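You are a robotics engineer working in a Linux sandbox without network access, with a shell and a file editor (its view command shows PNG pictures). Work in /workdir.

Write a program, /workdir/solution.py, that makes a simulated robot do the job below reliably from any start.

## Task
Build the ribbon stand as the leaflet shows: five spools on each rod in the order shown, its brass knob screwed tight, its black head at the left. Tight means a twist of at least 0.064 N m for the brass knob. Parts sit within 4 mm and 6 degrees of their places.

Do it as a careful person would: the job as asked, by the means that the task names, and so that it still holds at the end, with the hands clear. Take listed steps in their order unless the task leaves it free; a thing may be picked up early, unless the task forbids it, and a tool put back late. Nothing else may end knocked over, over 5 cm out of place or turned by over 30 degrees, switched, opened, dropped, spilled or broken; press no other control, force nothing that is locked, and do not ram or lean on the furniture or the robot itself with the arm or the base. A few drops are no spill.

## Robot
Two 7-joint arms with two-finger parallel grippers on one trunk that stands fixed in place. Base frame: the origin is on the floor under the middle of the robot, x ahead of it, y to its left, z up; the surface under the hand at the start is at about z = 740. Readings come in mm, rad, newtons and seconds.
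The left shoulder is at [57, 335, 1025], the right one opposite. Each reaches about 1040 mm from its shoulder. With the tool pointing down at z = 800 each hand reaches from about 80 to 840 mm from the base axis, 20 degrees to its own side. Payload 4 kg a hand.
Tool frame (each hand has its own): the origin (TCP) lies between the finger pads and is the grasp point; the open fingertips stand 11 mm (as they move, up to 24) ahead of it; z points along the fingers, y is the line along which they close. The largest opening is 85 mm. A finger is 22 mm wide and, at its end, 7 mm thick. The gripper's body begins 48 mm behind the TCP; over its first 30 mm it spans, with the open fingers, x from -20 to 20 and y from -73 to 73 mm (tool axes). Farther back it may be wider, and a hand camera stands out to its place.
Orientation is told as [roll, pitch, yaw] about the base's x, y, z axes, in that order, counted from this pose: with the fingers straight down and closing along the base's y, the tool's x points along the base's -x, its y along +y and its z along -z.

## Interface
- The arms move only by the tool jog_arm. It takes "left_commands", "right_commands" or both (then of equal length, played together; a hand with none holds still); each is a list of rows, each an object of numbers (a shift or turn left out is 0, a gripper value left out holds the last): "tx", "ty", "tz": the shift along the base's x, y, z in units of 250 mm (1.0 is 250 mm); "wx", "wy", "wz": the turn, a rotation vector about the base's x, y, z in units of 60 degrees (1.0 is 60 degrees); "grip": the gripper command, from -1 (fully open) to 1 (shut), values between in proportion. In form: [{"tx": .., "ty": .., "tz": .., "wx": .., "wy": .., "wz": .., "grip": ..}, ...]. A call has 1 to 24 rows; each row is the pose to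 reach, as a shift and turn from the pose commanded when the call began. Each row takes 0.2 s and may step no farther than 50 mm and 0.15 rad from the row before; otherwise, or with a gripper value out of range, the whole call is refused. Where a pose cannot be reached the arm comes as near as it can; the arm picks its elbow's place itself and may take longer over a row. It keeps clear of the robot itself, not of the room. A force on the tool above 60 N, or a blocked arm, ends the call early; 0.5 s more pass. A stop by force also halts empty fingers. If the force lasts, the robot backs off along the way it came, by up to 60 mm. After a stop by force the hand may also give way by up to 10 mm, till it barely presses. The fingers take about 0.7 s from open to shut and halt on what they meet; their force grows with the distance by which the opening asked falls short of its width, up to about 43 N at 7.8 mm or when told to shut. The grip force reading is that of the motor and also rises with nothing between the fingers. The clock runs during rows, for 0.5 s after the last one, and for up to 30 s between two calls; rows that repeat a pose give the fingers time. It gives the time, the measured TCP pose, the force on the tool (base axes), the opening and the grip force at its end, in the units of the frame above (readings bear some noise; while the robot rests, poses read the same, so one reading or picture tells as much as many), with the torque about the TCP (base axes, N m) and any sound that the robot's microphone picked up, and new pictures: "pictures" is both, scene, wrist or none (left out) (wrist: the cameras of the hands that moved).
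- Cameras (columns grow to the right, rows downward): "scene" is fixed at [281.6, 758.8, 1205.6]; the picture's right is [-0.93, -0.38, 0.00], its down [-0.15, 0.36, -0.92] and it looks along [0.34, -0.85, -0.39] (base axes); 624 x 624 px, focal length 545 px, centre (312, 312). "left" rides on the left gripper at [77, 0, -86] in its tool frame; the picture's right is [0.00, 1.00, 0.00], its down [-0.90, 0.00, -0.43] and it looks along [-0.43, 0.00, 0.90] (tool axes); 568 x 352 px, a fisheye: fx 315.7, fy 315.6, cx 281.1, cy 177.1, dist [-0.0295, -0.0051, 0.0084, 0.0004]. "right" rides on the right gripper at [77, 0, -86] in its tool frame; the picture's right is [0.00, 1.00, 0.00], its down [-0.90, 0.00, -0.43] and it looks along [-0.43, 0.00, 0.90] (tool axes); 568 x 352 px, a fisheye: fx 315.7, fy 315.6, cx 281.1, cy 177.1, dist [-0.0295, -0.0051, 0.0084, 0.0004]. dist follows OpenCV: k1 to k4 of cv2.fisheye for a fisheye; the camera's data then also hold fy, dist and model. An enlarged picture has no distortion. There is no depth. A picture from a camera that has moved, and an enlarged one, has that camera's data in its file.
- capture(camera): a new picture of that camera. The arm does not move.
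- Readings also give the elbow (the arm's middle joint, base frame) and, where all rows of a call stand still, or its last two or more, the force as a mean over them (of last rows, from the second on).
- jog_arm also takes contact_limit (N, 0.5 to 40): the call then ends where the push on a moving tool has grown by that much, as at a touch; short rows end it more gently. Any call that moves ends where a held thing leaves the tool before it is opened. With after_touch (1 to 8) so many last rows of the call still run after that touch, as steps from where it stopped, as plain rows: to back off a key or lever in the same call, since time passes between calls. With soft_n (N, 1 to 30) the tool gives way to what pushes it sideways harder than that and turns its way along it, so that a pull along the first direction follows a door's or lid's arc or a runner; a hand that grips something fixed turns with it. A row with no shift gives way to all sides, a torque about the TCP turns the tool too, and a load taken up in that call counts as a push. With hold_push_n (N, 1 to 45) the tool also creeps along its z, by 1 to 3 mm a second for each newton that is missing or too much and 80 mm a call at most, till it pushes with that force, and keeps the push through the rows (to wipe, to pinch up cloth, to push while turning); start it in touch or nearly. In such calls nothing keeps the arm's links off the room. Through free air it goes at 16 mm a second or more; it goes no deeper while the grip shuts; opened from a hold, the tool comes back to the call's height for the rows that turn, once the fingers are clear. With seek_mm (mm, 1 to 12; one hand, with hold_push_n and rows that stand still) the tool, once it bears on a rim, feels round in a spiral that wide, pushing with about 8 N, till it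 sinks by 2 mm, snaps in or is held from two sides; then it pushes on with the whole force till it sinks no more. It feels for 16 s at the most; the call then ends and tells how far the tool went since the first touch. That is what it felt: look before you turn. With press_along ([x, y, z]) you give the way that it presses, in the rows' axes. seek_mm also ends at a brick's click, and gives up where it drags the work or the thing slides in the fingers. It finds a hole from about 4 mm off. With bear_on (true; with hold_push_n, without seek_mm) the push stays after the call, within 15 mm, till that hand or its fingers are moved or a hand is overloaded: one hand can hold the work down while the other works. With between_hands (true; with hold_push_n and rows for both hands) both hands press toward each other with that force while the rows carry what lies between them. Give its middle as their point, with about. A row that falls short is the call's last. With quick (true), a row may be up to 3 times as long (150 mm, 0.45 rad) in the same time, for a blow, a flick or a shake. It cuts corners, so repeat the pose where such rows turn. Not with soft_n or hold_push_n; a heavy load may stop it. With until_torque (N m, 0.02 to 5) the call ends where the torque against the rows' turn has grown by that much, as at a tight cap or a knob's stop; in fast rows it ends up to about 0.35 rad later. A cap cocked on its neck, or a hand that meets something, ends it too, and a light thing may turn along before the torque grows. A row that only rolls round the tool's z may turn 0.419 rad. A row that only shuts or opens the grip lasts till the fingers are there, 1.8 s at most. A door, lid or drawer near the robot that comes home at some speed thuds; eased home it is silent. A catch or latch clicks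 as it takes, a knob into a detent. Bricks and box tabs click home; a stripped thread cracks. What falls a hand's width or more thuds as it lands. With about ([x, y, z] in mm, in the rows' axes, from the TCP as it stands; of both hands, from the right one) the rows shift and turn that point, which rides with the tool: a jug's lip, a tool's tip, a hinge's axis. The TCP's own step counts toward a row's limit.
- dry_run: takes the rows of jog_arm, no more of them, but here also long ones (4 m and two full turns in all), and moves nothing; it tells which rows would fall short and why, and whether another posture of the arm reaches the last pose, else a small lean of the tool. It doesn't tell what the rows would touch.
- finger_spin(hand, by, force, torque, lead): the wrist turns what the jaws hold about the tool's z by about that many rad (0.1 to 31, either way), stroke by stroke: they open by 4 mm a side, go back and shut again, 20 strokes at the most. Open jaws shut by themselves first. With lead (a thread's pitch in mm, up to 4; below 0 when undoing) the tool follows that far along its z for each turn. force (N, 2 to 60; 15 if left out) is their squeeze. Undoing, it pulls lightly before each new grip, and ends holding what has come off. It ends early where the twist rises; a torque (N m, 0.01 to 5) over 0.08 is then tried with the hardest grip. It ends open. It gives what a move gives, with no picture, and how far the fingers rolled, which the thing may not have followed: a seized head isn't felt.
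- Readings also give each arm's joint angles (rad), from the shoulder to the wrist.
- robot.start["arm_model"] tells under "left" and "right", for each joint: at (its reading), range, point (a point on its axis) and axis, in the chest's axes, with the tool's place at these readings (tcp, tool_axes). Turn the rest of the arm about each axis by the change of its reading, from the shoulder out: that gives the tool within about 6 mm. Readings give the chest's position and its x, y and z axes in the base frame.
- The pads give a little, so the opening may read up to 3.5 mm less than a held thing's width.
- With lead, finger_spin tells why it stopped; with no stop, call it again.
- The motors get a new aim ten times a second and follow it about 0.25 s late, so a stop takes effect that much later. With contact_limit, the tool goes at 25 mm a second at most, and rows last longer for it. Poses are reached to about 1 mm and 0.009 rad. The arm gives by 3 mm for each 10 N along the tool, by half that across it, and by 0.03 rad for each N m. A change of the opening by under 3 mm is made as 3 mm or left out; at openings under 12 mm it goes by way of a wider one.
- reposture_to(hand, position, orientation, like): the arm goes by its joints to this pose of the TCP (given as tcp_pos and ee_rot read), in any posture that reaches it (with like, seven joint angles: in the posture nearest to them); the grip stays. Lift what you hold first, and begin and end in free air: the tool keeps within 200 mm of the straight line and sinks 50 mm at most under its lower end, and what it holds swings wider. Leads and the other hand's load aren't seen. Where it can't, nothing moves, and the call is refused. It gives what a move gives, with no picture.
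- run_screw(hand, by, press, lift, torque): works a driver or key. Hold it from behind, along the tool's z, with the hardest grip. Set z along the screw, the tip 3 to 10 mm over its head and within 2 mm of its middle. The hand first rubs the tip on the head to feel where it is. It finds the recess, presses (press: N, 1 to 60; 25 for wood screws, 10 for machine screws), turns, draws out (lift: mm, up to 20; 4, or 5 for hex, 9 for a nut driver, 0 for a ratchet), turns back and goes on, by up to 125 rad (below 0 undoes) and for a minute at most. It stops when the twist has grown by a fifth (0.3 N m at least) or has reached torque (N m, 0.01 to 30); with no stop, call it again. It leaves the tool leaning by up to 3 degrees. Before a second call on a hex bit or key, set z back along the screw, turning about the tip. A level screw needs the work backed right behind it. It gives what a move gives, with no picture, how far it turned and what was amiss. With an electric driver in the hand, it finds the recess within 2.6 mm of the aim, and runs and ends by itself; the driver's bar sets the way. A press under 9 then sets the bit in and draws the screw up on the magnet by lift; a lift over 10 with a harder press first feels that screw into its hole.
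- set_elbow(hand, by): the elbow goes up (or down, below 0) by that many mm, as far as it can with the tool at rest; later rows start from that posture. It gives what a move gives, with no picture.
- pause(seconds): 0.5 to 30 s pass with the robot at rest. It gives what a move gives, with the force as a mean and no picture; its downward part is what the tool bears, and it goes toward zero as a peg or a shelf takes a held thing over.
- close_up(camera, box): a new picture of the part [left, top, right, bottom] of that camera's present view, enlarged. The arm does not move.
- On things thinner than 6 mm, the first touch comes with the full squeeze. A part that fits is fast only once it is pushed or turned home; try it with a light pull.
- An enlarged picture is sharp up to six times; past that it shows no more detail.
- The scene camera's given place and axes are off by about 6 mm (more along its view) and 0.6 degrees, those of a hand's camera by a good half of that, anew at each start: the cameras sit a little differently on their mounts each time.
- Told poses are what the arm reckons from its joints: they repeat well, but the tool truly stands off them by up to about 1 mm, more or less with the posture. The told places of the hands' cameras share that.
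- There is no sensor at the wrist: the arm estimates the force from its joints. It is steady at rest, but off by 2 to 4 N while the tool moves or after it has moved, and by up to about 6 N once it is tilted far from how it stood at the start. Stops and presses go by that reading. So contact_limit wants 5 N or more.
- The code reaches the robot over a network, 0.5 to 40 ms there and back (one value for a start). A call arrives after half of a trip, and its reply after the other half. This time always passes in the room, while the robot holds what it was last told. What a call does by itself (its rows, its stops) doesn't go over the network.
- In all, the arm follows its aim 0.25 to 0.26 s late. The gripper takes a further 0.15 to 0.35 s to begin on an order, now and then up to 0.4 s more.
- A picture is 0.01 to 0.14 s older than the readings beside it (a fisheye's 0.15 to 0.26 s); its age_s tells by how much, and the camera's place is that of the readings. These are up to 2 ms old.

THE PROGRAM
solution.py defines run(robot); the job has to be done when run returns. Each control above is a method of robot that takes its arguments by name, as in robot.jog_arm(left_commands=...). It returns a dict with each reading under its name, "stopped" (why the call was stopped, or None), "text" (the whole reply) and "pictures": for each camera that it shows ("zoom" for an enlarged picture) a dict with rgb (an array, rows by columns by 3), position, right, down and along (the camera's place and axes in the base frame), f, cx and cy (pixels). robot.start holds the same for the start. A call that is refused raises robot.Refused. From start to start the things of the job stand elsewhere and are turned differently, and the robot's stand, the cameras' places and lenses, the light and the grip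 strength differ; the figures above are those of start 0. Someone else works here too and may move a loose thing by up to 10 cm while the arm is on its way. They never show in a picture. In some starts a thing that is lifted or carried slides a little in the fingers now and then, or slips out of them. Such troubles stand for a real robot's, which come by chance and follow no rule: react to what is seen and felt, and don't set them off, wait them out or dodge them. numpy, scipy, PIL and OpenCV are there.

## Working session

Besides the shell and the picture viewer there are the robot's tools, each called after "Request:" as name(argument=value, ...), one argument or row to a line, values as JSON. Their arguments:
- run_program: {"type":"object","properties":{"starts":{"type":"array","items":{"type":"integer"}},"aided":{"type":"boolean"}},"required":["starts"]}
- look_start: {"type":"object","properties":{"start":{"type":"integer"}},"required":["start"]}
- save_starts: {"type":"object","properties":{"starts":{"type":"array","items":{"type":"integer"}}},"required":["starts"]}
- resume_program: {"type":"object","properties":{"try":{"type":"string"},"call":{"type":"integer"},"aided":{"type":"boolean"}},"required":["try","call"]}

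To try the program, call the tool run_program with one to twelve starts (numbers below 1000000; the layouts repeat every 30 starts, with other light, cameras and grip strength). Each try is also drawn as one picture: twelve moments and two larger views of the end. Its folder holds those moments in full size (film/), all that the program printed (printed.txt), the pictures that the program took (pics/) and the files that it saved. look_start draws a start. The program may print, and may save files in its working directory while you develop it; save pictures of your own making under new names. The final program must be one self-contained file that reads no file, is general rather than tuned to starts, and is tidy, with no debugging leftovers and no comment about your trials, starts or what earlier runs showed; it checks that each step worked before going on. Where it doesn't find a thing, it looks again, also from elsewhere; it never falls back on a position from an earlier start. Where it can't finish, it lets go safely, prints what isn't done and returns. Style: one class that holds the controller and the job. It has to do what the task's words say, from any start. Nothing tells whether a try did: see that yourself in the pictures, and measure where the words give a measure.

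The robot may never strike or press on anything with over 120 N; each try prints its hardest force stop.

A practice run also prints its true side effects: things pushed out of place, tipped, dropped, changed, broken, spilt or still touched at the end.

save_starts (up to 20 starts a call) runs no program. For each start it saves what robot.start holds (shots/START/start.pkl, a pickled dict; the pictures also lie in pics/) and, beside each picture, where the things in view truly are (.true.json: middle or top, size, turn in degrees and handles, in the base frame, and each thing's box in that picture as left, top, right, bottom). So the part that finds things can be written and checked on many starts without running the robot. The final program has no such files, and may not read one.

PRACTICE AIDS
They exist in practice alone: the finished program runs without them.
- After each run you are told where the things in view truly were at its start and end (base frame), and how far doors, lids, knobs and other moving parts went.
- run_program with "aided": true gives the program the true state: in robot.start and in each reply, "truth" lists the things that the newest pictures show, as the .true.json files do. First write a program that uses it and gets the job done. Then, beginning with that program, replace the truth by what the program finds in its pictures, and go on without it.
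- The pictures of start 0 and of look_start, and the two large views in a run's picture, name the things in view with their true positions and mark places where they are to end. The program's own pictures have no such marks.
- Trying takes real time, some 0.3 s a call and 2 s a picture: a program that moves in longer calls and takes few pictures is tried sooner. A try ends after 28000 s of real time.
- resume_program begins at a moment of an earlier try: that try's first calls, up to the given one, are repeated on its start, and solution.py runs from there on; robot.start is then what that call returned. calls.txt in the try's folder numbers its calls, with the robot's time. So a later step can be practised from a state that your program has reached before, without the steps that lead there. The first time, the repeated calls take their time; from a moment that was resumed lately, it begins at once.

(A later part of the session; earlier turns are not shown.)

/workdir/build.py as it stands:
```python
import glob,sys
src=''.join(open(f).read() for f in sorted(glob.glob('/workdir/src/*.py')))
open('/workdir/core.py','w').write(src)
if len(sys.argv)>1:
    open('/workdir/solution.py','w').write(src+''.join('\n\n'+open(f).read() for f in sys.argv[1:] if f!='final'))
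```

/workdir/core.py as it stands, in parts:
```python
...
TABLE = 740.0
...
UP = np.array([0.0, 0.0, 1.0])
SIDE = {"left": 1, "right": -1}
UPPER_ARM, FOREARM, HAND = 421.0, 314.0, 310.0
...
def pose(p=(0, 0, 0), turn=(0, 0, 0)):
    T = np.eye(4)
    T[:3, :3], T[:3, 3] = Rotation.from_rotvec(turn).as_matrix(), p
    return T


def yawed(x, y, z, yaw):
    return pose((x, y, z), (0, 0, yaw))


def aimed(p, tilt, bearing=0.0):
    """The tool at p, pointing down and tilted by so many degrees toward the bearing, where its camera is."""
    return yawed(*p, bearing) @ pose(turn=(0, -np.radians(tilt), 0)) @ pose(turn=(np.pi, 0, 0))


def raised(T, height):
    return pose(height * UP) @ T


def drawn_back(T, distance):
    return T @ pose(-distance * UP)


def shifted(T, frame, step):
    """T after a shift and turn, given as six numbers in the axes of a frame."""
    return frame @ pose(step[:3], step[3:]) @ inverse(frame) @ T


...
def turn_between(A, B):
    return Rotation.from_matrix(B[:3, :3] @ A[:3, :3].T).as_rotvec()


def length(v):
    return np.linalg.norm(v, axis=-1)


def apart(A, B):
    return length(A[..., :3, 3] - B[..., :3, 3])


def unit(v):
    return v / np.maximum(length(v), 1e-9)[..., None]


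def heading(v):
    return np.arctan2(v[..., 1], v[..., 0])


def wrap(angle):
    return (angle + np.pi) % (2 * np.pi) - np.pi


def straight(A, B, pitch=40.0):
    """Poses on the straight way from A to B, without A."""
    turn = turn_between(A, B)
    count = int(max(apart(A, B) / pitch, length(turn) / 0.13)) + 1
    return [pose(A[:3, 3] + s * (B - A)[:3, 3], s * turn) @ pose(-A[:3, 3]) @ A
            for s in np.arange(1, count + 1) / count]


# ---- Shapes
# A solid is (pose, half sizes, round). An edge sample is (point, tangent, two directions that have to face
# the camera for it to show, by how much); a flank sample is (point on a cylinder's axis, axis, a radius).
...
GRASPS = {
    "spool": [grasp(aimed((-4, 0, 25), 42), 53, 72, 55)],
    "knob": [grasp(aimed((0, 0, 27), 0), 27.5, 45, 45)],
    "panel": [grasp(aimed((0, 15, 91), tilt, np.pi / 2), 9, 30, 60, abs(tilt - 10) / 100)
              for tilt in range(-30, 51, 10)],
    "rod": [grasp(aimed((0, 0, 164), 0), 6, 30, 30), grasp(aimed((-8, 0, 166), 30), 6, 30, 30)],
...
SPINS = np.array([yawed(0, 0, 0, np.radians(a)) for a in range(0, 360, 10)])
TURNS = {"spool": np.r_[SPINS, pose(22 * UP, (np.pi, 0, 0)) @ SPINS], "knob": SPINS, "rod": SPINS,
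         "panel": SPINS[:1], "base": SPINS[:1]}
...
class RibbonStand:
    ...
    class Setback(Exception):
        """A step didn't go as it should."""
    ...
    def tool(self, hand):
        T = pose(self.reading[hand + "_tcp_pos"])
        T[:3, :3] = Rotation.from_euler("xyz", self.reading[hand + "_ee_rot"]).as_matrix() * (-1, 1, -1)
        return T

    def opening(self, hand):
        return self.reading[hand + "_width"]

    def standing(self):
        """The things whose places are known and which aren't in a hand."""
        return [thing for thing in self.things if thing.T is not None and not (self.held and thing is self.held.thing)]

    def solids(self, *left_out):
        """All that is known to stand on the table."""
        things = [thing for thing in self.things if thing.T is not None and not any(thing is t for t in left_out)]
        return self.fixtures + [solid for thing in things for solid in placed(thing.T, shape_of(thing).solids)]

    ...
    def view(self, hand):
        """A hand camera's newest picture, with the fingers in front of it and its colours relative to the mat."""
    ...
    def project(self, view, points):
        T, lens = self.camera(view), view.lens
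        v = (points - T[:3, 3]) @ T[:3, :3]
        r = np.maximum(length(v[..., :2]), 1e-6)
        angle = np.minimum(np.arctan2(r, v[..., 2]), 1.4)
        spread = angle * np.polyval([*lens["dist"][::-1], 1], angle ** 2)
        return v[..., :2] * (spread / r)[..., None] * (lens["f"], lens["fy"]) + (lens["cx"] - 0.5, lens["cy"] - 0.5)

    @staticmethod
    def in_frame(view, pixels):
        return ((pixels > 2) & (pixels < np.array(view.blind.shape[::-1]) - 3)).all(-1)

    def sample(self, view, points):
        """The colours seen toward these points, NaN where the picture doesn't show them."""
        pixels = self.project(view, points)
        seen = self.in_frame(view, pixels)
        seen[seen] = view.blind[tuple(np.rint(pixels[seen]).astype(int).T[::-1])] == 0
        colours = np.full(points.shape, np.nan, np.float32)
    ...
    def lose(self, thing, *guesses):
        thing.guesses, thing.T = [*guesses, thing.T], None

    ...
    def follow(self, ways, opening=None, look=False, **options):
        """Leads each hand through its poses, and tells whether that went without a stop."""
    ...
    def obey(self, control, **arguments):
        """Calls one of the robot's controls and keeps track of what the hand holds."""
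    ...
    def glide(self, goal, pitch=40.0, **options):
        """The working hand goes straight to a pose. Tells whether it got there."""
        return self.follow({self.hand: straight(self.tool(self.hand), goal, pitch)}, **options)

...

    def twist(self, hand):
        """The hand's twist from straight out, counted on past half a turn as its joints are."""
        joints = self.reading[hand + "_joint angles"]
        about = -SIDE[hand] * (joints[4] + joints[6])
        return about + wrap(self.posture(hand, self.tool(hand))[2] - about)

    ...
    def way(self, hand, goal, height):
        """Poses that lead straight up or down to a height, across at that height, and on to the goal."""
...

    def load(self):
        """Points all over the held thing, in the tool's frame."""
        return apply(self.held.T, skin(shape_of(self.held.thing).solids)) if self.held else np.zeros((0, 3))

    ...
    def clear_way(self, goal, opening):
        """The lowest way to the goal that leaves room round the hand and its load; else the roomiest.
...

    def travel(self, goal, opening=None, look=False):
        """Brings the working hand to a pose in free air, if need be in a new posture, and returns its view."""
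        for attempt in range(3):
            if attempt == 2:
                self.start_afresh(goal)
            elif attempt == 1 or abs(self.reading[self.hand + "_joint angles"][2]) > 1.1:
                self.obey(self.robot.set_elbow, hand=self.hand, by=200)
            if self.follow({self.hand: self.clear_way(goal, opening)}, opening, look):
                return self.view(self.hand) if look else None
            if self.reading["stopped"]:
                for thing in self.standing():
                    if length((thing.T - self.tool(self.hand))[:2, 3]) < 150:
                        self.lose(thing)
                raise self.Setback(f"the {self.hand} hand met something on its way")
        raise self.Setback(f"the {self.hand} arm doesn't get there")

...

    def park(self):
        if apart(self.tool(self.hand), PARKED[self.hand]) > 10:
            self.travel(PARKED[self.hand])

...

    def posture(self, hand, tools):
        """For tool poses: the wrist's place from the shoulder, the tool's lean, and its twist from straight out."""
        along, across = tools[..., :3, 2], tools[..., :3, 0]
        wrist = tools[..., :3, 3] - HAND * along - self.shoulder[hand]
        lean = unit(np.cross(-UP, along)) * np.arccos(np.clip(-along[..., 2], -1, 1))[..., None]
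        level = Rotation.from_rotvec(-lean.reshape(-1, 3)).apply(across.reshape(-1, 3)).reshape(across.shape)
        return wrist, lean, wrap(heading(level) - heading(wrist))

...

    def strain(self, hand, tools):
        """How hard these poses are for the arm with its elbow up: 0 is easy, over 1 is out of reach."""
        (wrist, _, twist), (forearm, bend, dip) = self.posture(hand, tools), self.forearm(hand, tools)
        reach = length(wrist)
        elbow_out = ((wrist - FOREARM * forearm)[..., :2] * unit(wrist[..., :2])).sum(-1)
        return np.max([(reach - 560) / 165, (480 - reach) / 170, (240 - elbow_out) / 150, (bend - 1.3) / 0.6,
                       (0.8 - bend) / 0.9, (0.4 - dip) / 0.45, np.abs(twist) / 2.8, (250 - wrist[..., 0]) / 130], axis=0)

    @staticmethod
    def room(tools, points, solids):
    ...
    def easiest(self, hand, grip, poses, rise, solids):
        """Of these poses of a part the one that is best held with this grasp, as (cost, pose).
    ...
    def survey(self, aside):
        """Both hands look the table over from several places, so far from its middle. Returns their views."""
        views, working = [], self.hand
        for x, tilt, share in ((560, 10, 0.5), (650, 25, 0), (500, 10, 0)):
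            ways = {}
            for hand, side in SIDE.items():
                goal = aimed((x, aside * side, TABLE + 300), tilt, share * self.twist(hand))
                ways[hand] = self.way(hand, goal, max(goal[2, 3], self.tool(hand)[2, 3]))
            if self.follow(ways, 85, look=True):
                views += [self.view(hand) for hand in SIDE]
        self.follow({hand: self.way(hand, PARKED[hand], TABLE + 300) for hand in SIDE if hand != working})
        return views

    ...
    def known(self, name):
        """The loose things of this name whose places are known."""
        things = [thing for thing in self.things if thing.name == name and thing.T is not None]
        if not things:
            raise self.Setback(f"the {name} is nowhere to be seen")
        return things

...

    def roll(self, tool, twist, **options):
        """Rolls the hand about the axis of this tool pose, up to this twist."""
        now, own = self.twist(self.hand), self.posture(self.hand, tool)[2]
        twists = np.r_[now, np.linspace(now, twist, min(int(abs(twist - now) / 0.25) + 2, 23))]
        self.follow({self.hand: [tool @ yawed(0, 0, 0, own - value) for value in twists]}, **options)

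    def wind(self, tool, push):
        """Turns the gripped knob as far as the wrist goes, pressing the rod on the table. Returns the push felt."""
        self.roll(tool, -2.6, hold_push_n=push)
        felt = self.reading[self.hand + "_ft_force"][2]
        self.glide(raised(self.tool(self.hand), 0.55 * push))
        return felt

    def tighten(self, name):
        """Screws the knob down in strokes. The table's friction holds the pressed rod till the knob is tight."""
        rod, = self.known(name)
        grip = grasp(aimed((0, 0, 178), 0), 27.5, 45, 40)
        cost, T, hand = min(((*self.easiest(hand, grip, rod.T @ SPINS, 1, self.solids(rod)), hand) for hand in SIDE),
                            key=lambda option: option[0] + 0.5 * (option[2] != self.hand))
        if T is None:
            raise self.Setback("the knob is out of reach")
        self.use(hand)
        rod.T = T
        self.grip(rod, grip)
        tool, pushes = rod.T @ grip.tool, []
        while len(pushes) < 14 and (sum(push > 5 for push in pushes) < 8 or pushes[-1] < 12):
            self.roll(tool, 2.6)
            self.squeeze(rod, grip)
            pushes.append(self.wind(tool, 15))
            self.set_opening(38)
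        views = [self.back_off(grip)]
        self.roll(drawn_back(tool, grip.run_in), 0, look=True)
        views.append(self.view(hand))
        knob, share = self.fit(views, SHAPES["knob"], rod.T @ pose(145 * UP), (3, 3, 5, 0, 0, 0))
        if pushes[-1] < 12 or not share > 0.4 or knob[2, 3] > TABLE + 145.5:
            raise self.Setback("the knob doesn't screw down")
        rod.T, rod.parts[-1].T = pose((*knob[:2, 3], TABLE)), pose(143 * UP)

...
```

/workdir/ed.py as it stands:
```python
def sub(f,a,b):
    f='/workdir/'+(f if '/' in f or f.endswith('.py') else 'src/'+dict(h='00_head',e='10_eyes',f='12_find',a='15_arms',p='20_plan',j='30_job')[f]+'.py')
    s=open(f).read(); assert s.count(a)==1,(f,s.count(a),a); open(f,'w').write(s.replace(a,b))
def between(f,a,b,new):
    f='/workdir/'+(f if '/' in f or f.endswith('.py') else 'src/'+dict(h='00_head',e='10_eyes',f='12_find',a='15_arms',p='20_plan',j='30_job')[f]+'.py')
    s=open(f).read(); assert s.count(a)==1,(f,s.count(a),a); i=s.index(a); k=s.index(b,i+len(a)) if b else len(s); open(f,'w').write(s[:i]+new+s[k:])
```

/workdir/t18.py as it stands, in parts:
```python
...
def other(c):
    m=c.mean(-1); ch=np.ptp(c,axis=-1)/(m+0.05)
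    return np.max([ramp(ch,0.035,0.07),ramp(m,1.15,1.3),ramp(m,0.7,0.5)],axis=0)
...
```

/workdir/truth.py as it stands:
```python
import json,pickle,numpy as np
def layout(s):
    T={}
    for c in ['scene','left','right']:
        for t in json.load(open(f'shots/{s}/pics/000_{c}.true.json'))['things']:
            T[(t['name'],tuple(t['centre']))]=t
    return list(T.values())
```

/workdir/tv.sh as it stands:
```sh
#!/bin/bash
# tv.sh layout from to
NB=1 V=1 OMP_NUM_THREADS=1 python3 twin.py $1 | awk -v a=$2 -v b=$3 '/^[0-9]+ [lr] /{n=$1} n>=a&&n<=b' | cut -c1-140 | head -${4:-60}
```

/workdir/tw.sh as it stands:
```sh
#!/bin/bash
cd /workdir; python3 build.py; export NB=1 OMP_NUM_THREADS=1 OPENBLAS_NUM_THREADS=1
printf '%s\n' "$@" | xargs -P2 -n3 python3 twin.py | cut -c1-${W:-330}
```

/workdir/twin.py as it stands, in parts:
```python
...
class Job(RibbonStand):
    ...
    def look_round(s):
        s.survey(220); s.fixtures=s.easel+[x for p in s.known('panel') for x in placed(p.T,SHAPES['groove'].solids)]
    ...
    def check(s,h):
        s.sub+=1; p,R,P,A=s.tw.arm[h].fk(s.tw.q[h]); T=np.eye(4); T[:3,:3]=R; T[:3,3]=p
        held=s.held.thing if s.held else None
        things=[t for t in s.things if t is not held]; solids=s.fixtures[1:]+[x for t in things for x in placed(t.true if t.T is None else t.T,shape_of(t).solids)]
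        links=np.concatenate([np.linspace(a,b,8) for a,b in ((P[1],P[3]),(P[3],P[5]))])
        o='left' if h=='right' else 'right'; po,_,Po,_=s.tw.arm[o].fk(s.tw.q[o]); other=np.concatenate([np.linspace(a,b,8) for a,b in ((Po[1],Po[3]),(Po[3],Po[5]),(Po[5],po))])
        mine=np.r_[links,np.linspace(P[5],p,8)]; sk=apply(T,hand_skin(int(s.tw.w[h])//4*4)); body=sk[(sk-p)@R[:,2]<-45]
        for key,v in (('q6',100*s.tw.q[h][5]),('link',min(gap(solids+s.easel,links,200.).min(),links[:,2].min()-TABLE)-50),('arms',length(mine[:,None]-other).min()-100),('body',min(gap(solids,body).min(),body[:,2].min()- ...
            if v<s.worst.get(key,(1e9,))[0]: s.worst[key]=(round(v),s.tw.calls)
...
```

```bash
cd /workdir; python3 - <<'E'
from ed import *
between('a','    def travel(self','    def park(self','''    def stride(self, way, opening, look):
        """Leads the working hand along a way in stretches, raising the elbow wherever it has drifted aside."""
        for first in range(0, len(way), 12):
            if abs(self.joints(self.hand)[2]) > 0.6:
                self.obey(self.robot.set_elbow, hand=self.hand, by=200)
            if not self.follow({self.hand: way[first:first + 12]}, opening, look and first + 12 >= len(way)):
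                return False
        return True

    def travel(self, goal, opening=None, look=False):
        """Brings the working hand to a pose in free air, if need be in a new posture, and returns its view."""
        for attempt in range(3):
            if attempt == 2 or abs(self.joints(self.hand)[4]) > 2.4:
                self.start_afresh()
            if self.stride(self.clear_way(goal, opening), opening, look):
                return self.view(self.hand) if look else None
            if self.reading["stopped"]:
                for thing in self.standing():
                    if length((thing.T - self.tool(self.hand))[:2, 3]) < 150:
                        self.lose(thing)
                raise self.Setback(f"the {self.hand} hand met something on its way")
        raise self.Setback(f"the {self.hand} arm doesn't get there")

    def start_afresh(self):
        """Lifts the hand high, straightens the wrist, untwists it, and gives the arm its natural posture."""
        hand, side = self.hand, SIDE[self.hand]
        self.glide(raised(self.tool(hand), TABLE + 330 - self.tool(hand)[2, 3]))
        wrist = drawn_back(self.tool(hand), HAND)
        forearm = unit(wrist[:3, 3] - self.reading[hand + "_elbow"])
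        bend = unit(np.cross(wrist[:3, 2], forearm)) * np.arccos(np.clip(wrist[:3, 2] @ forearm, -1, 1))
        self.follow({hand: [drawn_back(shifted(wrist, pose(wrist[:3, 3]), np.r_[0, 0, 0, share * bend]), -HAND)
                            for share in np.linspace(0, 1, 24)]})
        bearing = heading(wrist[:3, 3] - self.shoulder[hand])
        T = aimed(wrist[:3, 3], np.degrees(np.arccos(-forearm[2])) - 25, bearing) @ pose(HAND * UP)
        angles = Rotation.from_matrix(T[:3, :3] * (-1, 1, -1)).as_euler("xyz")
        self.obey(self.robot.reposture_to, hand=hand, position=T[:3, 3].tolist(), orientation=angles.tolist(),
                  like=[float(-side * bearing), 0.5, 0, 1.4, 0, 0.5, 0])

''')
sub('a','''self.reading[hand + "_joint angles"]
        about''','''self.joints(hand)
        about''')
sub('h','''    def opening(self, hand):''','''    def joints(self, hand):
        return self.reading[hand + "_joint angles"]

    def opening(self, hand):''')
E
./tw.sh $(seq 0 19)
```

```text
 0/None llrrrrrlllllrrlr | short 0 elb 13 rep 0 flips 0 q6 32@16 link 51@157 arms 131@153 body 16@58 easel 100@1 clock 626 t10
 3/None  pan:r2.5  bas:l0.6 lrrrrrlrrrlrrlr | short 0 elb 15 rep 0 flips 0 q6 26@77 link 68@195 arms 13@180 body 16@24 easel 98@64 clock 685 t12
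 4/None llrrrrllrrrllrlr | short 0 elb 21 rep 0 flips 0 q6 32@218 link 88@220 arms -1@172 body 11@183 easel 20@219 clock 683 t11
 1/None  bas:r0.4 llrrrrrlrrllrrll | short 0 elb 20 rep 0 flips 0 q6 30@72 link 76@179 arms 14@197 body 11@188 easel 69@226 clock 694 t13
 5/None l pan:r2.4 rrrrrlrrrlrrll | short 0 elb 12 rep 0 flips 0 q6 -169@161 link 51@163 arms 213@180 body 11@217 easel 100@1 clock 639 t11
 2/None llrrrrrlrrrlrrlr | short 0 elb 14 rep 0 flips 0 q6 35@94 link 71@314 arms 200@90 body 16@31 easel 78@237 clock 645 t10
 6/None llrrrrllrrrllrlr | short 0 elb 15 rep 0 flips 0 q6 -20@167 link 76@90 arms 60@226 body 4@253 easel 22@33 clock 660 t12
 9/None rrrllllllrrrlllll | short 0 elb 14 rep 0 flips 0 q6 16@45 link 72@169 arms 77@238 body 5@168 easel 80@37 clock 660 t15
 7/None llrrrrrllrrlrrll | short 0 elb 12 rep 0 flips 0 q6 36@53 link 73@31 arms 123@49 body 15@81 easel 73@31 clock 622 t10
10/None rrrrrrrllrrrrrll | short 2 elb 15 rep 1 flips 0 q6 -114@168 link 35@169 arms 152@39 body 7@81 easel 100@1 clock 655 t12
 8/None  pan:r2.3 lrrrrrlrrrlrrlr | short 0 elb 19 rep 0 flips 0 q6 27@101 link 75@193 arms 40@176 body 15@108 easel 100@1 clock 681 t12
11/None lrrrrrrllrrlrrll | short 0 elb 21 rep 1 flips 9 q6 -120@327 link 51@314 arms 118@53 body 14@234 easel 19@50 clock 672 t12
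12/None lllrrrrlllrlrrll | short 0 elb 9 rep 0 flips 0 q6 26@28 link 64@178 arms 172@180 body 16@29 easel 100@1 clock 640 t12
15/None rrrrllrllrrlrrrl | short 0 elb 20 rep 0 flips 0 q6 25@71 link 51@175 arms -4@59 body 4@211 easel 79@55 clock 679 t14
13/None llrrrrrllrrlrrll | short 0 elb 19 rep 0 flips 0 q6 27@172 link 71@180 arms 182@49 body 11@255 easel 64@31 clock 659 t13
Stopped, as the left arm doesn't get there. Not done: laying the front rod into its notches, choosing the rear rod, threading the black spool, threading the blue spool, threading the purple spool, threading the pink spool, threading the white spool, starting the knob on the rear rod, tightening the knob on the rear rod, laying t
16/None  bas:l0.6 r bas:r0.4 lrrrrrll [192 the left arm doesn't get there] l [201 the left arm doesn't get there] l [210 the left arm doesn't get there] l [219 the left arm doesn't get there] l [228 the left arm doesn't get there] l [237 the left arm doesn't get there] l [246 the left arm doesn't get there] | short 30 elb 23 rep
14/None  pan:r2.5  bas:l0.6 llllrrlllllrrll | short 0 elb 13 rep 0 flips 0 q6 21@187 link 64@71 arms 14@239 body 6@109 easel 71@26 clock 666 t14
17/None rlrrrrrlllrlrrll | short 0 elb 20 rep 0 flips 0 q6 31@187 link 51@176 arms 126@43 body 4@243 easel 100@1 clock 673 t13
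18/None rrrrrrrlrrrlrrll | short 0 elb 21 rep 0 flips 0 q6 -171@170 link 51@172 arms 115@205 body 16@266 easel 87@249 clock 677 t12
19/None  bas:l0.5 llrrrrrllrrlrrll | short 0 elb 15 rep 0 flips 0 q6 21@49 link 69@183 arms 208@71 body 16@195 easel 45@52 clock 660 t12
```

```bash
cd /workdir; (echo 5; ./tv.sh 5 157 168; echo 11; ./tv.sh 11 311 330; echo 18; ./tv.sh 18 166 176) > /tmp/a.txt & (echo 10; ./tv.sh 10 160 177; echo 16; ./tv.sh 16 180 194) > /tmp/b.txt; wait; cat /tmp/a.txt /tmp/b.txt
```

```text
5
157 l n12 [ 480.  520. 1010.] [-0.3  0.3  0.2  1.7 -0.2  1.1  0.6] 
158 r n12 [ 480.  -69. 1010.] [ 0.3  0.2  0.   1.9 -0.8  0.7  1.1] 
159 r n12 [438. 145. 911.] [-0.1  1.1 -1.2  2.1 -0.3 -0.6  1.3] 
160 r elbow [ 0.6  0.7 -0.1  2.1  0.7 -0.8 -0.2]
161 r n7 [438. 145. 832.] [ 0.5  1.3 -0.1  2.1  0.7 -1.7  0.2] 
162 r n6 [457. 196. 830.] [ 0.6  1.3 -0.1  2.   0.6 -1.6  0.1] 
163 r n1 [457. 196. 830.] [ 0.6  1.3 -0.1  2.   0.6 -1.6  0.1] 
164 r n4 [457. 196. 875.] [ 0.6  1.1 -0.1  2.   0.6 -1.5  0.1] 
165 r n12 [485. 160. 943.] [ 0.2  0.9 -1.1  1.5  0.8  0.7 -0.3] 
166 r elbow [ 0.6  0.6 -0.1  1.5 -0.3  0.6  0.6]
167 r n12 [617. -15. 942.] [ 0.2  0.8 -0.1  1.2 -0.6  1.1  0.3] 
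168 r n8 [638. -42. 867.] [ 0.2  0.9 -0.   1.1 -0.6  1.1  0.1] 
11
311 l n12 [554. 203. 958.] [-0.4  0.4 -0.4  1.9 -0.7  0.6  1.5] 
312 l n13 [549. 210. 832.] [-1.1  1.7 -1.   2.  -1.   0.4  3. ] 
313 l n6 [577. 163. 830.] [-1.   1.8 -1.1  1.9 -1.1  0.3  3. ] 
314 l n1 [577. 163. 830.] [-1.   1.8 -1.1  1.9 -1.1  0.3  3. ] 
315 l n4 [577. 163. 875.] [-1.   1.8 -1.2  2.  -1.1  0.2  3. ] 
316 l elbow [-1.   1.8 -1.2  2.  -1.2  0.2  3.1]
317 l n12 [586. 130. 950.] [-0.7  1.3 -1.7  1.7 -1.9 -1.   2.8] 
318 l elbow [-0.7  1.1 -1.5  1.7 -2.3 -0.7  3.1]
319 l n12 [606.  61. 950.] [-0.6  1.4 -1.5  1.4 -2.6 -0.8  2.9] 
320 l elbow [-0.6  1.3 -1.4  1.4 -2.9 -0.8  3.1]
321 l n7 [610.  45. 921.] [-0.5  1.3 -1.3  1.3 -2.9 -0.9  2.9] 
322 l n1 [610.  45. 921.] [-0.5  1.3 -1.3  1.3 -2.9 -0.9  2.9] 
323 l n2 [610.  45. 910.] [-0.5  1.4 -1.3  1.3 -2.9 -0.9  2.9] 
324 l n10 [610.  45. 865.] [-0.5  1.4 -1.3  1.3 -2.9 -0.9  3. ] 
325 l n1 [610.  45. 865.] [-0.5  1.4 -1.3  1.3 -2.9 -0.9  3. ] 
326 l n5 [616.  92. 892.] [-0.6  1.4 -1.3  1.3 -2.9 -1.   3. ] 
327 l n5 [ 616.   92. 1070.] [-0.5  1.1 -1.4  1.1 -3.  -1.2  2.8] 
328 l n24 [ 904.  189. 1245.] [-0.5  1.2 -1.4  1.1 -3.   0.   2.8] 
329 l repost [-0.1  0.8 -0.   1.2  0.   0.   0. ] 0.0 127 47
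330 l n12 [ 585.  486. 1112.] [-0.5  0.3 -0.1  1.4 -0.1  1.1  0.4] 
18
166 l n2 [ 480.  520. 1010.] [-0.1  0.3  0.5  1.7 -0.3  1.1  0.7] 
167 r n12 [ 561. -171. 1010.] [ 0.2  0.2  0.   1.9 -0.2  0.5  0.2] 
168 r n12 [486. 103. 931.] [ 1.6  0.7  1.   2.1  0.4 -0.3 -1. ] 
169 r elbow [ 1.1  0.5  0.2  2.1 -0.7 -0.4  0.3]
170 r n8 [486. 103. 832.] [ 1.1  1.3  0.1  2.1 -0.6 -1.7 -0.2] 
171 r n6 [534. 130. 830.] [ 1.1  1.3  0.2  2.  -0.5 -1.6 -0.2] 
172 r n1 [534. 130. 830.] [ 1.1  1.3  0.2  2.  -0.5 -1.6 -0.2] 
173 r n4 [533. 130. 875.] [ 1.1  1.1  0.2  2.1 -0.5 -1.5 -0.2] 
174 r n12 [536.  65. 943.] [ 1.2  0.6  0.8  1.6 -0.7  0.7  0.3] 
175 r elbow [ 0.9  0.5  0.2  1.6 -0.1  0.6 -0.2]
176 r n12 [ 543. -150.  868.] [ 0.5  0.7  0.2  1.5 -0.1  1.   0.1] 
10
160 l n12 [541.  96. 920.] [ 0.2  1.1  0.5  2.2 -2.1  1.9  3. ] SHORT
161 l n6 [540.  96. 924.] [ 0.2  1.   0.5  2.2 -2.1  1.9  3. ] SHORT
162 l n4 [ 540.   96. 1070.] [ 0.3  0.6  0.6  2.2 -2.   1.7  2.7] 
163 l n24 [483. 469. 812.] [ 0.6  0.8  1.1  2.3 -1.6  0.4  2.2] 
164 l repost [-0.1  0.6 -0.   2.2  0.   0.3  0. ] 0.0 34 23
165 l n12 [466. 232. 940.] [-0.4  0.3 -0.4  2.1 -0.7  0.6  1.1] 
166 l n12 [523. 119. 940.] [-0.9  1.3 -1.4  2.3 -0.6 -0.3  1.9] 
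167 l elbow [-0.6  0.7 -0.6  2.3  1.2 -0.7 -0.1]
168 l n9 [534.  98. 832.] [-0.5  1.4 -0.5  2.1  1.3 -1.1  0.4] 
169 l n6 [561.  50. 830.] [-0.4  1.4 -0.5  2.   1.2 -1.1  0.4] 
170 l n1 [561.  50. 830.] [-0.4  1.4 -0.5  2.   1.2 -1.1  0.4] 
171 l n4 [561.  50. 875.] [-0.4  1.3 -0.6  2.1  1.1 -1.1  0.4] 
172 l n12 [547.   6. 968.] [-0.3  0.8 -1.3  1.6  0.9  0.8 -0.3] 
173 l elbow [ 0.3  0.5 -0.2  1.6 -0.3  0.7  0.6]
174 l n12 [ 496. -158.  935.] [ 0.8  0.9  0.1  0.9 -0.3  1.3 -0.5] 
175 l n5 [ 496. -158.  868.] [ 0.8  0.9  0.1  1.  -0.3  1.2 -0.5] 
176 l n1 [ 496. -158.  868.] [ 0.8  0.9  0.1  1.  -0.3  1.2 -0.5] 
177 l n2 [ 496. -158.  857.] [ 0.8  0.9  0.1  1.  -0.3  1.1 -0.5] 
16
180 l n1 [581.  95. 918.] [ 0.4  0.7 -0.1  1.2  0.   1.2  2.6] 
181 l n4 [581.  95. 958.] [ 0.4  0.7 -0.1  1.1  0.   1.3  2.6] 
182 l n15 [581.  95. 958.] [ 0.7  0.7  0.5  1.2 -0.4  1.3  0.2] 
## fro:l0.5
183 l n12 [556. 139. 958.] [ 0.3  0.4  0.2  1.8 -0.8  0.8  1.4] 
184 l n14 [564. 145. 836.] [ 0.1  1.3  0.4  2.  -2.   1.9  3. ] SHORT
185 l n5 [564. 145. 839.] [ 0.1  1.3  0.4  2.  -2.   1.9  3. ] SHORT
186 l n6 [ 564.  145. 1070.] [ 0.2  0.6  0.6  2.1 -1.9  1.7  2.6] 
187 l n24 [515. 543. 826.] [ 0.5  0.9  1.2  2.1 -1.6  0.5  2.2] 
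188 l repost [-0.2  0.6 -0.   2.1  0.   0.3  0. ] 0.0 56 34
189 l n12 [500. 285. 940.] [-0.7  0.4 -0.5  2.  -0.7  0.7  1.2] 
190 l n12 [548. 156. 940.] [-0.8  0.8 -1.1  2.1 -0.8  0.2  1.8] 
191 l elbow [-0.2  0.5 -0.1  2.1 -1.5  0.7  2.4]
192 l n11 [557. 145. 870.] [ 0.1  1.2  0.5  2.1 -2.   2.   3. ] SHORT
## [192 the left arm doesn't get there]
## fro:l0.5
193 l n5 [557. 145. 872.] [ 0.1  1.2  0.5  2.1 -2.   2.   3. ] SHORT
194 l n5 [556. 145. 873.] [ 0.1  1.2  0.5  2.1 -2.   2.   3. ] SHORT
```

```bash
cd /workdir; python3 - <<'E'
from ed import *
sub('h','''# ---- Shapes
''','''# ---- The arm with its elbow up, for places of the wrist that are counted from the shoulder

def forearm(wrist):
    """The forearm's axes: z along it, x down and y to the left."""
    reach = length(wrist)
    slope = np.arccos(wrist[..., 2] / reach) + np.arccos(
        np.clip((FOREARM ** 2 + reach ** 2 - UPPER_ARM ** 2) / (2 * FOREARM * reach), -1, 1))
    angles = np.stack([heading(wrist), slope], -1)
    return Rotation.from_euler("ZY", angles.reshape(-1, 2)).as_matrix().reshape(*wrist.shape, 3)


def wrist_joints(wrist, tools):
    """The swing, the bend and the twist of the wrist for these tool poses."""
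    M = np.swapaxes(forearm(wrist), -1, -2) @ tools[..., :3, :3]
    return np.stack([heading(M[..., 2]), np.arccos(np.clip(M[..., 2, 2], -1, 1)), -heading(M[..., 2, :])], -1)


def within_reach(wrist):
    """The wrist's place, shifted level so that the arm is neither stretched out nor has its elbow over the shoulder."""
    radius, z = length(wrist[..., :2])[..., None], wrist[..., 2:]
    near = np.maximum(330, 100 + np.sqrt(np.maximum(FOREARM ** 2 - (408 - z) ** 2, 0)))
    far = np.sqrt(np.maximum(724 ** 2 - z ** 2, 1))
    return np.concatenate([wrist[..., :2] * np.clip(radius, near, far) / radius, z], -1)


# ---- Shapes
''')
between('a','    def twist(self','    def load(self','''    def wrist(self, hand, tools):
        return tools[..., :3, 3] - HAND * tools[..., :3, 2] - self.shoulder[hand]

    def twist(self, hand):
        """The twist that the wrist would have with the elbow up, counted on past half a turn as its joints are."""
        tool, joints = self.tool(hand), self.joints(hand)
        swing, _, twist = wrist_joints(self.wrist(hand, tool), tool)
        about = SIDE[hand] * (joints[4] + joints[6]) - swing
        return about + wrap(twist - about)

    def way(self, hand, goal, height):
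        """Poses that lead straight up or down to a height, across at that height, and on to the goal.

        Across, the wrist's joints turn evenly, so that they don't run into their limits and the wrist doesn't flip.
        """
        start = self.tool(hand)
        ends = np.array([raised(T, height - T[2, 3]) for T in (start, goal)])
        wrists = within_reach(self.wrist(hand, ends))
        joints = wrist_joints(wrists, ends)
        joints[0, 2] = self.twist(hand) + wrap(joints[0, 2] - self.twist(hand))
        count = int(max(apart(*ends) / 12, np.abs(joints[1] - joints[0]).max() / 0.04)) + 2
        wrists = np.linspace(*wrists, count)
        turns = Rotation.from_euler("ZYZ", np.linspace(*joints, count) + (0, 0, np.pi)).as_matrix()
        tools = np.array([ends[0]] * count)
        for _ in range(6):
            wrists = within_reach(wrists + 0.6 * (height - tools[:, 2, 3:]) * UP)
            tools[:, :3, :3] = forearm(wrists) @ turns
            tools[:, :3, 3] = self.shoulder[hand] + wrists + HAND * tools[:, :3, 2]
        corners = [start, tools[0]]
        for T, after in zip(tools[1:], tools[2:]):
            if len(straight(corners[-1], after, 45)) > 1:
                corners.append(T)
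        corners += [tools[-1], goal]
        return [T for A, B in zip(corners, corners[1:]) if apart(A, B) > 1 or length(turn_between(A, B)) > 0.01
                for T in straight(A, B, 45)] + [goal]

''')
between('p','    def posture(self','    @staticmethod\n    def room','''    def strain(self, hand, tools):
        """How hard these poses are for the arm with its elbow up: 0 is easy, over 1 is out of reach."""
        wrist = self.wrist(hand, tools)
        reach, (swing, bend, twist) = length(wrist), np.abs(np.moveaxis(wrist_joints(wrist, tools), -1, 0))
        elbow_out = ((wrist - FOREARM * forearm(wrist)[..., 2])[..., :2] * unit(wrist[..., :2])).sum(-1)
        return np.max([(reach - 560) / 165, (480 - reach) / 170, (240 - elbow_out) / 150, (250 - wrist[..., 0]) / 130,
                       swing / 2.3, (bend - 1.3) / 0.6, (0.9 - bend) / 0.55, twist / 2.8], axis=0)

''')
between('j','    def roll(self','    def wind(self','''    def roll(self, tool, twist, **options):
        """Rolls the hand about the axis of this tool pose, up to this twist."""
        now, own = self.twist(self.hand), wrist_joints(self.wrist(self.hand, tool), tool)[2]
        twists = np.r_[now, np.linspace(now, twist, min(int(abs(twist - now) / 0.25) + 2, 23))]
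        self.follow({self.hand: [tool @ yawed(0, 0, 0, value - own) for value in twists]}, **options)

''')
sub('j','self.roll(tool, -2.6, hold','self.roll(tool, 2.6, hold')
sub('j','self.roll(tool, 2.6)\n','self.roll(tool, -2.6)\n')
sub('j','tilt, share * self.twist(hand))','tilt, -share * self.twist(hand))')
sub('a','abs(self.joints(self.hand)[4]) > 2.4:','abs(self.joints(self.hand)[4]) > 2.8 or self.joints(self.hand)[5] < -0.2:')
sub('a','''        forearm = unit(wrist[:3, 3] - self.reading[hand + "_elbow"])
        bend = unit(np.cross(wrist[:3, 2], forearm)) * np.arccos(np.clip(wrist[:3, 2] @ forearm, -1, 1))''','''        along = unit(wrist[:3, 3] - self.reading[hand + "_elbow"])
        bend = unit(np.cross(wrist[:3, 2], along)) * np.arccos(np.clip(wrist[:3, 2] @ along, -1, 1))''')
sub('a','np.arccos(-forearm[2])','np.arccos(-along[2])')
E
python3 build.py; NB=1 python3 - <<'E'
from twin import *
j=Job(3)
for h in SIDE:
  for q in ([.3,.8,0,1.4,.7,1.0,-1.2],[-.3,1.2,0,2.0,-1.9,1.5,2.2]):
    j.tw.q[h]=np.array(q); T=j.tw.T(h); print(h,q[4:],wrist_joints(j.wrist(h,T),T))
E
./tw.sh $(seq 0 19)
```

```text
left [0.7, 1.0, -1.2] [ 0.7   1.01 -1.21]
left [-1.9, 1.5, 2.2] [-1.91  1.5   2.21]
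right [0.7, 1.0, -1.2] [-0.7   1.01  1.21]
right [-1.9, 1.5, 2.2] [ 1.91  1.5  -2.2 ]
 3/None  pan:r2.5  bas:l0.5 lrrrrrlrrr pur:l2.3 rrlr | short 0 elb 11 rep 0 flips 0 q6 36@69 link 94@182 arms 22@180 body 7@233 easel 93@47 clock 707 t14
 0/None l bas:l0.5 lrrllllllll pin:r2.4 rll | short 0 elb 10 rep 0 flips 0 q6 44@177 link 124@46 arms 27@91 body 15@175 easel 100@1 clock 640 t14
 4/None llrrrrllll blu:l2.4 llrlr | short 0 elb 10 rep 0 flips 0 q6 41@231 link 101@64 arms 5@325 body 9@56 easel 19@50 clock 685 t13
 1/None  bas:r0.4 llrrrrrlrr blu:l2.7 l pin:r2.4 rlr | short 0 elb 17 rep 0 flips 0 q6 33@267 link 76@179 arms -19@337 body 11@189 easel 55@232 clock 711 t17
 5/None l pan:r2.4 rrllllll blu:r2.5  pur:l2.6  pin:r2.3 rll | short 0 elb 9 rep 0 flips 0 q6 48@250 link 51@170 arms 44@97 body 12@20 easel 93@50 clock 662 t12
 2/None llrr yel:r2.3 rrlrrr pur:l2.6 rrlr | short 0 elb 6 rep 0 flips 0 q6 45@224 link 52@304 arms 195@86 body 16@68 easel 83@231 clock 631 t11
 6/None  pan:l2.4 lrr yel:l2.4 llllr blu:r2.4  pur:l2.6 l whi:r2.3 lr | short 0 elb 9 rep 0 flips 0 q6 43@6 link 74@185 arms -4@316 body 4@254 easel 20@33 clock 677 t14
 7/None llrrrr tea:r2.3 lll blu:r2.4  pur:l2.6 lrll | short 0 elb 14 rep 0 flips 0 q6 42@265 link 106@32 arms 63@232 body 7@57 easel 68@31 clock 683 t13
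 8/None  pan:r2.3  bas:r0.2 lrrl gre:l2.4  tea:l2.5 lrr blu:l2.3 l pin:r2.3 rlr | short 0 elb 17 rep 0 flips 0 q6 40@115 link 69@207 arms -22@119 body 7@110 easel 75@266 clock 729 t15
12/None llll yel:l2.4 lllrr blu:r2.4  pur:r2.3 rr kno:l2.4 l | short 0 elb 18 rep 0 flips 0 q6 32@57 link 54@169 arms 66@93 body 11@177 easel 100@1 clock 677 t13
13/None llrrl gre:r2.3 rlllll pin:r2.3 rll | short 0 elb 10 rep 0 flips 0 q6 43@253 link 64@187 arms 63@62 body 11@259 easel 91@47 clock 670 t15
14/None  pan:r2.5  bas:r0.8 lrr yel:r2.3 rrlll blu:l2.3  pur:l2.4  pin:r2.4 rll | short 0 elb 16 rep 0 flips 0 q6 37@74 link 83@184 arms 21@258 body 6@115 easel 76@65 clock 709 t15
15/None rrrr yel:l2.4 l tea:r2.6 lll blu:l2.4 l pin:r2.5 rrl | short 0 elb 9 rep 0 flips 0 q6 45@68 link 94@174 arms -13@56 body 5@210 easel 73@51 clock 674 t14
16/None  bas:l0.6 r bas:r0.4 lrrlllllr blu:l2.6  pur:r2.4  pin:r2.4 rrr | short 0 elb 20 rep 0 flips 0 q6 40@243 link 41@190 arms 8@350 body 6@291 easel 62@69 clock 734 t18
17/None llrr yel:r2.4 rrlrr blu:r2.6 l pin:r2.4 lll | short 0 elb 9 rep 0 flips 0 q6 40@90 link 84@50 arms 27@173 body 16@81 easel 100@1 clock 685 t12
Stopped, as there is no way to bring the knob to the rear rod. Not done: starting the knob on the rear rod, tightening the knob on the rear rod, laying the rear rod into its notches.
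 9/None llr ora:r2.4  yel:l2.6  gre:l2.3 llll blu:l2.6  pur:r2.4 rr [245 there is no way to bring the knob to the rear rod]  | short 0 elb 9 rep 0 flips 0 q6 0@60 link 72@167 arms 38@179 body 5@166 easel 19@34 clock 488 t133
18/None rrrrllrllr blu:r2.4 rrrll | short 0 elb 15 rep 0 flips 0 q6 36@258 link 80@224 arms 40@68 body 14@114 easel 98@52 clock 691 t12
10/None rrrrl gre:l2.3  tea:l2.5 lrr blu:r2.6 r pin:r2.4 rll | short 0 elb 13 rep 0 flips 0 q6 37@17 link 45@186 arms -17@95 body 12@78 easel 100@1 clock 681 t12
19/None  bas:r0.5 llrrrrrllrll pin:r2.3 rll | short 0 elb 13 rep 0 flips 0 q6 40@65 link 66@192 arms 88@206 body 11@333 easel 43@57 clock 694 t13
11/None lrrrrrrlrrr pur:l2.4 rrll | short 0 elb 9 rep 0 flips 0 q6 39@233 link 51@313 arms 5@165 body 14@86 easel 19@51 clock 647 t10
```

```bash
cd /workdir; python3 - <<'E'
from ed import *
sub('p','(0.9 - bend) / 0.55','(0.85 - bend) / 0.7')
sub('twin.py',"        for key,v in (('q6'","""        D=length(mine[:,None]-other); i,k=np.unravel_index(D.argmin(),D.shape)
        if s.say and D.min()<125 and s.sub%4==0: print('   near',h,i,k,mine[i].round(),other[k].round())
        for key,v in (('q6'""")
E
./tw.sh $(seq 0 19); ./tv.sh 8 0 400 1000 | grep -B2 near | head -40
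```

```text
 0/None llrrllllrr blu:r2.4  pur:l2.4  pin:l2.3 rlr | short 0 elb 12 rep 0 flips 0 q6 31@57 link 35@313 arms 29@85 body 16@30 easel 100@1 clock 650 t11
 3/None  pan:r2.5  bas:l0.5 lrrrrrlrrr pur:l2.3 rrlr | short 0 elb 11 rep 0 flips 0 q6 24@86 link 94@184 arms 22@182 body 7@235 easel 93@47 clock 709 t13
 4/None lllrrrllll blu:l2.4 llrlr | short 0 elb 11 rep 0 flips 0 q6 34@32 link 81@33 arms 5@320 body 9@55 easel 19@49 clock 675 t12
 1/None  bas:r0.4 llrrrrrlrr blu:l2.7 l pin:r2.4 rlr | short 0 elb 16 rep 0 flips 0 q6 33@269 link 75@183 arms -19@339 body 11@192 easel 55@234 clock 713 t15
 5/None l pan:r2.4 rrrrllll blu:r2.5  pur:l2.6  pin:r2.3 rll | short 0 elb 8 rep 0 flips 0 q6 30@60 link 51@171 arms 49@92 body 12@20 easel 93@50 clock 664 t11
 2/None llrr yel:r2.3 rrlrrr pur:l2.6 rrlr | short 0 elb 7 rep 0 flips 0 q6 26@240 link 52@306 arms 207@310 body 16@68 easel 78@232 clock 634 t10
 6/None llrr yel:l2.4 lllll blu:l2.5  pur:l2.4 l whi:r2.3 lr | short 0 elb 12 rep 0 flips 0 q6 30@182 link 73@183 arms -6@316 body 4@254 easel 20@33 clock 677 t13
 9/None llr ora:r2.4  yel:l2.6  gre:l2.3 lllrrr pur:r2.3 rrll | short 0 elb 10 rep 0 flips 0 q6 0@59 link 72@164 arms 46@216 body 5@163 easel 19@33 clock 664 t15
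 7/None llrrrr tea:r2.3 lll blu:r2.4  pur:l2.6 lrll | short 0 elb 13 rep 0 flips 0 q6 37@253 link 106@32 arms 70@228 body 7@57 easel 68@31 clock 668 t11
10/None rrrrl gre:l2.3  tea:l2.5 lrr blu:r2.6 r pin:r2.4 rll | short 0 elb 13 rep 0 flips 0 q6 30@215 link 45@186 arms -17@95 body 12@78 easel 100@1 clock 681 t12
 8/None  pan:r2.3  bas:r0.1 lrrl gre:l2.4  tea:l2.5 lrr blu:l2.3 lrrlr | short 0 elb 18 rep 0 flips 0 q6 26@259 link 69@207 arms -22@119 body 7@111 easel 75@266 clock 730 t14
11/None lrrrrrrlrrr pur:l2.4 rrll | short 0 elb 10 rep 0 flips 0 q6 27@57 link 51@313 arms 5@163 body 9@83 easel 19@50 clock 649 t12
12/None llll yel:l2.4 lllll blu:r2.6 rrrll | short 0 elb 15 rep 0 flips 0 q6 29@56 link 67@319 arms 66@92 body 11@329 easel 100@1 clock 664 t13
15/None rrrr yel:l2.3 l tea:r2.6 lll blu:l2.4 l pin:r2.5 rrl | short 0 elb 9 rep 0 flips 0 q6 33@186 link 94@175 arms -13@56 body 5@211 easel 73@51 clock 675 t14
13/None llrrl gre:r2.3 rlllll pin:r2.3 rll | short 0 elb 13 rep 0 flips 0 q6 27@180 link 71@186 arms 46@66 body 11@258 easel 91@47 clock 671 t14
16/None  bas:l0.4  pan:r2.3  bas:l0.7 lrrllllrr blu:r2.5 r pin:r2.4 rrr | short 0 elb 21 rep 0 flips 0 q6 29@105 link 63@230 arms 9@352 body 6@293 easel 68@76 clock 737 t18
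14/None  pan:r2.5  bas:l0.7 llr yel:r2.3 rrlll blu:l2.3  pur:l2.4  pin:r2.4 rll | short 0 elb 12 rep 0 flips 0 q6 28@47 link 83@184 arms 22@255 body 6@116 easel 71@27 clock 706 t14
17/None llrr yel:r2.4 rrlrl blu:l2.4 l pin:r2.4 lll | short 0 elb 11 rep 0 flips 0 q6 -18@207 link 84@50 arms 27@173 body 16@81 easel 100@1 clock 681 t12
18/None rrrrllrllllrrrll | short 0 elb 15 rep 0 flips 0 q6 26@264 link 63@228 arms 49@74 body 14@85 easel 98@53 clock 692 t12
19/None  bas:l0.5 llrrrrrllrll pin:r2.3 rll | short 0 elb 9 rep 0 flips 0 q6 27@236 link 66@185 arms 105@198 body 11@326 easel 25@39 clock 669 t12
## tea:l2.5
114 l n12 [ 449. -292.  940.] [ 1.   0.8  0.1  1.1 -0.2  0.7  0.4] 
   near left 23 23 [ 452. -441.  940.] [ 480. -520. 1010.]
--
117 l n1 [ 470. -490.  765.] [ 1.2  1.4  0.2  0.5 -0.3  0.5  0. ] 
118 l n4 [ 470. -489.  810.] [ 1.2  1.3  0.3  0.5 -0.3  0.6  0. ] 
   near left 22 23 [ 454. -462.  926.] [ 480. -520. 1010.]
```

```bash
cd /workdir; cat > t20.py <<'E'
from twin import *
j=Job(8); j.look_round()
th=j.known('teal')[0]; g=GRASPS['spool'][0]
print([r.T[:3,3] for r in j.known('rod')], th.T[:3,3])
for h in SIDE:
  for nm,T,rise in (('pick',th.T,45),('rod',j.known('rod')[0].T@pose(118*UP),46),('rod1',j.known('rod')[1].T@pose(118*UP),46)):
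    P=T@SPINS[::2]; tools=P@g.tool; w=j.wrist(h,tools); q=wrist_joints(w,tools); st=j.strain(h,tools)
    print(h,nm,j.easiest(h,g,T@TURNS['spool'],rise,j.solids(th))[0])
    if h=='right' and nm!='rod1':
      for k in range(18): print('  ',k*20,w[k].round(),round(length(w[k])),q[k],round(st[k],2))
E
NB=1 python3 t20.py
```

```text
[array([501.,  79., 740.]), array([569., 137., 740.])] [ 472. -493.  740.]
left pick 1.0872299597843993
left rod 0.642531245083025
left rod1 0.5940615100569634
right pick 1.082762254426767
   0 [ 201. -158.  -29.] 257 [2.58 0.89 2.99] 1.31
   20 [ 213. -230.  -29.] 315 [ 1.96  0.73 -3.13] 1.12
   40 [ 250. -294.  -29.] 387 [ 1.34  0.76 -2.82] 1.01
   60 [ 306. -341.  -29.] 459 [ 0.92  0.93 -2.65] 0.94
   80 [ 375. -366.  -29.] 525 [ 0.65  1.15 -2.62] 0.93
   100 [ 449. -366.  -29.] 580 [ 0.46  1.36 -2.68] 0.96
   120 [ 518. -341.  -29.] 621 [ 0.3   1.54 -2.8 ] 1.0
   140 [ 574. -294.  -29.] 646 [ 0.15  1.66 -2.96] 1.06
   160 [ 611. -230.  -29.] 653 [-0.01  1.7   3.13] 1.12
   180 [ 623. -158.  -29.] 644 [-0.17  1.65  2.94] 1.05
   200 [611. -86. -29.] 617 [-0.32  1.52  2.78] 0.99
   220 [574. -22. -29.] 575 [-0.48  1.34  2.67] 0.95
   240 [518.  25. -29.] 519 [-0.67  1.13  2.62] 0.93
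   260 [449.  50. -29.] 452 [-0.95  0.91  2.66] 0.95
   280 [375.  50. -29.] 380 [-1.39  0.75  2.84] 1.02
   300 [306.  25. -29.] 309 [-2.02  0.74 -3.13] 1.12
   320 [250. -22. -29.] 253 [-2.64  0.91 -2.99] 1.34
   340 [213. -86. -29.] 232 [3.12 1.03 3.13] 1.46
right rod 0.5124065439443221
   0 [230. 414.  89.] 482 [-1.18  0.69  2.01] 0.72
   20 [242. 342.  89.] 428 [-1.64  0.39  2.12] 0.76
   40 [279. 278.  89.] 404 [-2.82  0.18  2.88] 1.22
   60 [335. 231.  89.] 417 [ 1.88  0.31 -2.24] 0.82
   80 [404. 206.  89.] 462 [ 1.29  0.59 -2.02] 0.72
   100 [478. 206.  89.] 528 [ 0.98  0.9  -2.01] 0.72
   120 [547. 231.  89.] 600 [ 0.78  1.23 -2.06] 0.74
   140 [603. 278.  89.] 670 [ 0.65  1.57 -2.13] 0.76
   160 [640. 342.  89.] 731 [ 0.59  2.03 -2.16] 1.22
   180 [652. 414.  89.] 778 [ 0.49  2.27 -2.37] 1.62
   200 [640. 486.  89.] 808 [ 0.29  2.37 -2.71] 1.78
   220 [603. 550.  89.] 821 [ 0.04  2.41 -3.08] 1.85
   240 [547. 597.  89.] 814 [-0.21  2.39  2.82] 1.82
   260 [478. 622.  89.] 789 [-0.43  2.31  2.47] 1.68
   280 [404. 622.  89.] 747 [-0.59  2.18  2.17] 1.47
   300 [335. 597.  89.] 691 [-0.62  1.7   2.16] 0.79
   320 [279. 550.  89.] 623 [-0.73  1.33  2.08] 0.74
   340 [242. 486.  89.] 551 [-0.91  1.    2.02] 0.72
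right rod1 0.35642085579615757
```

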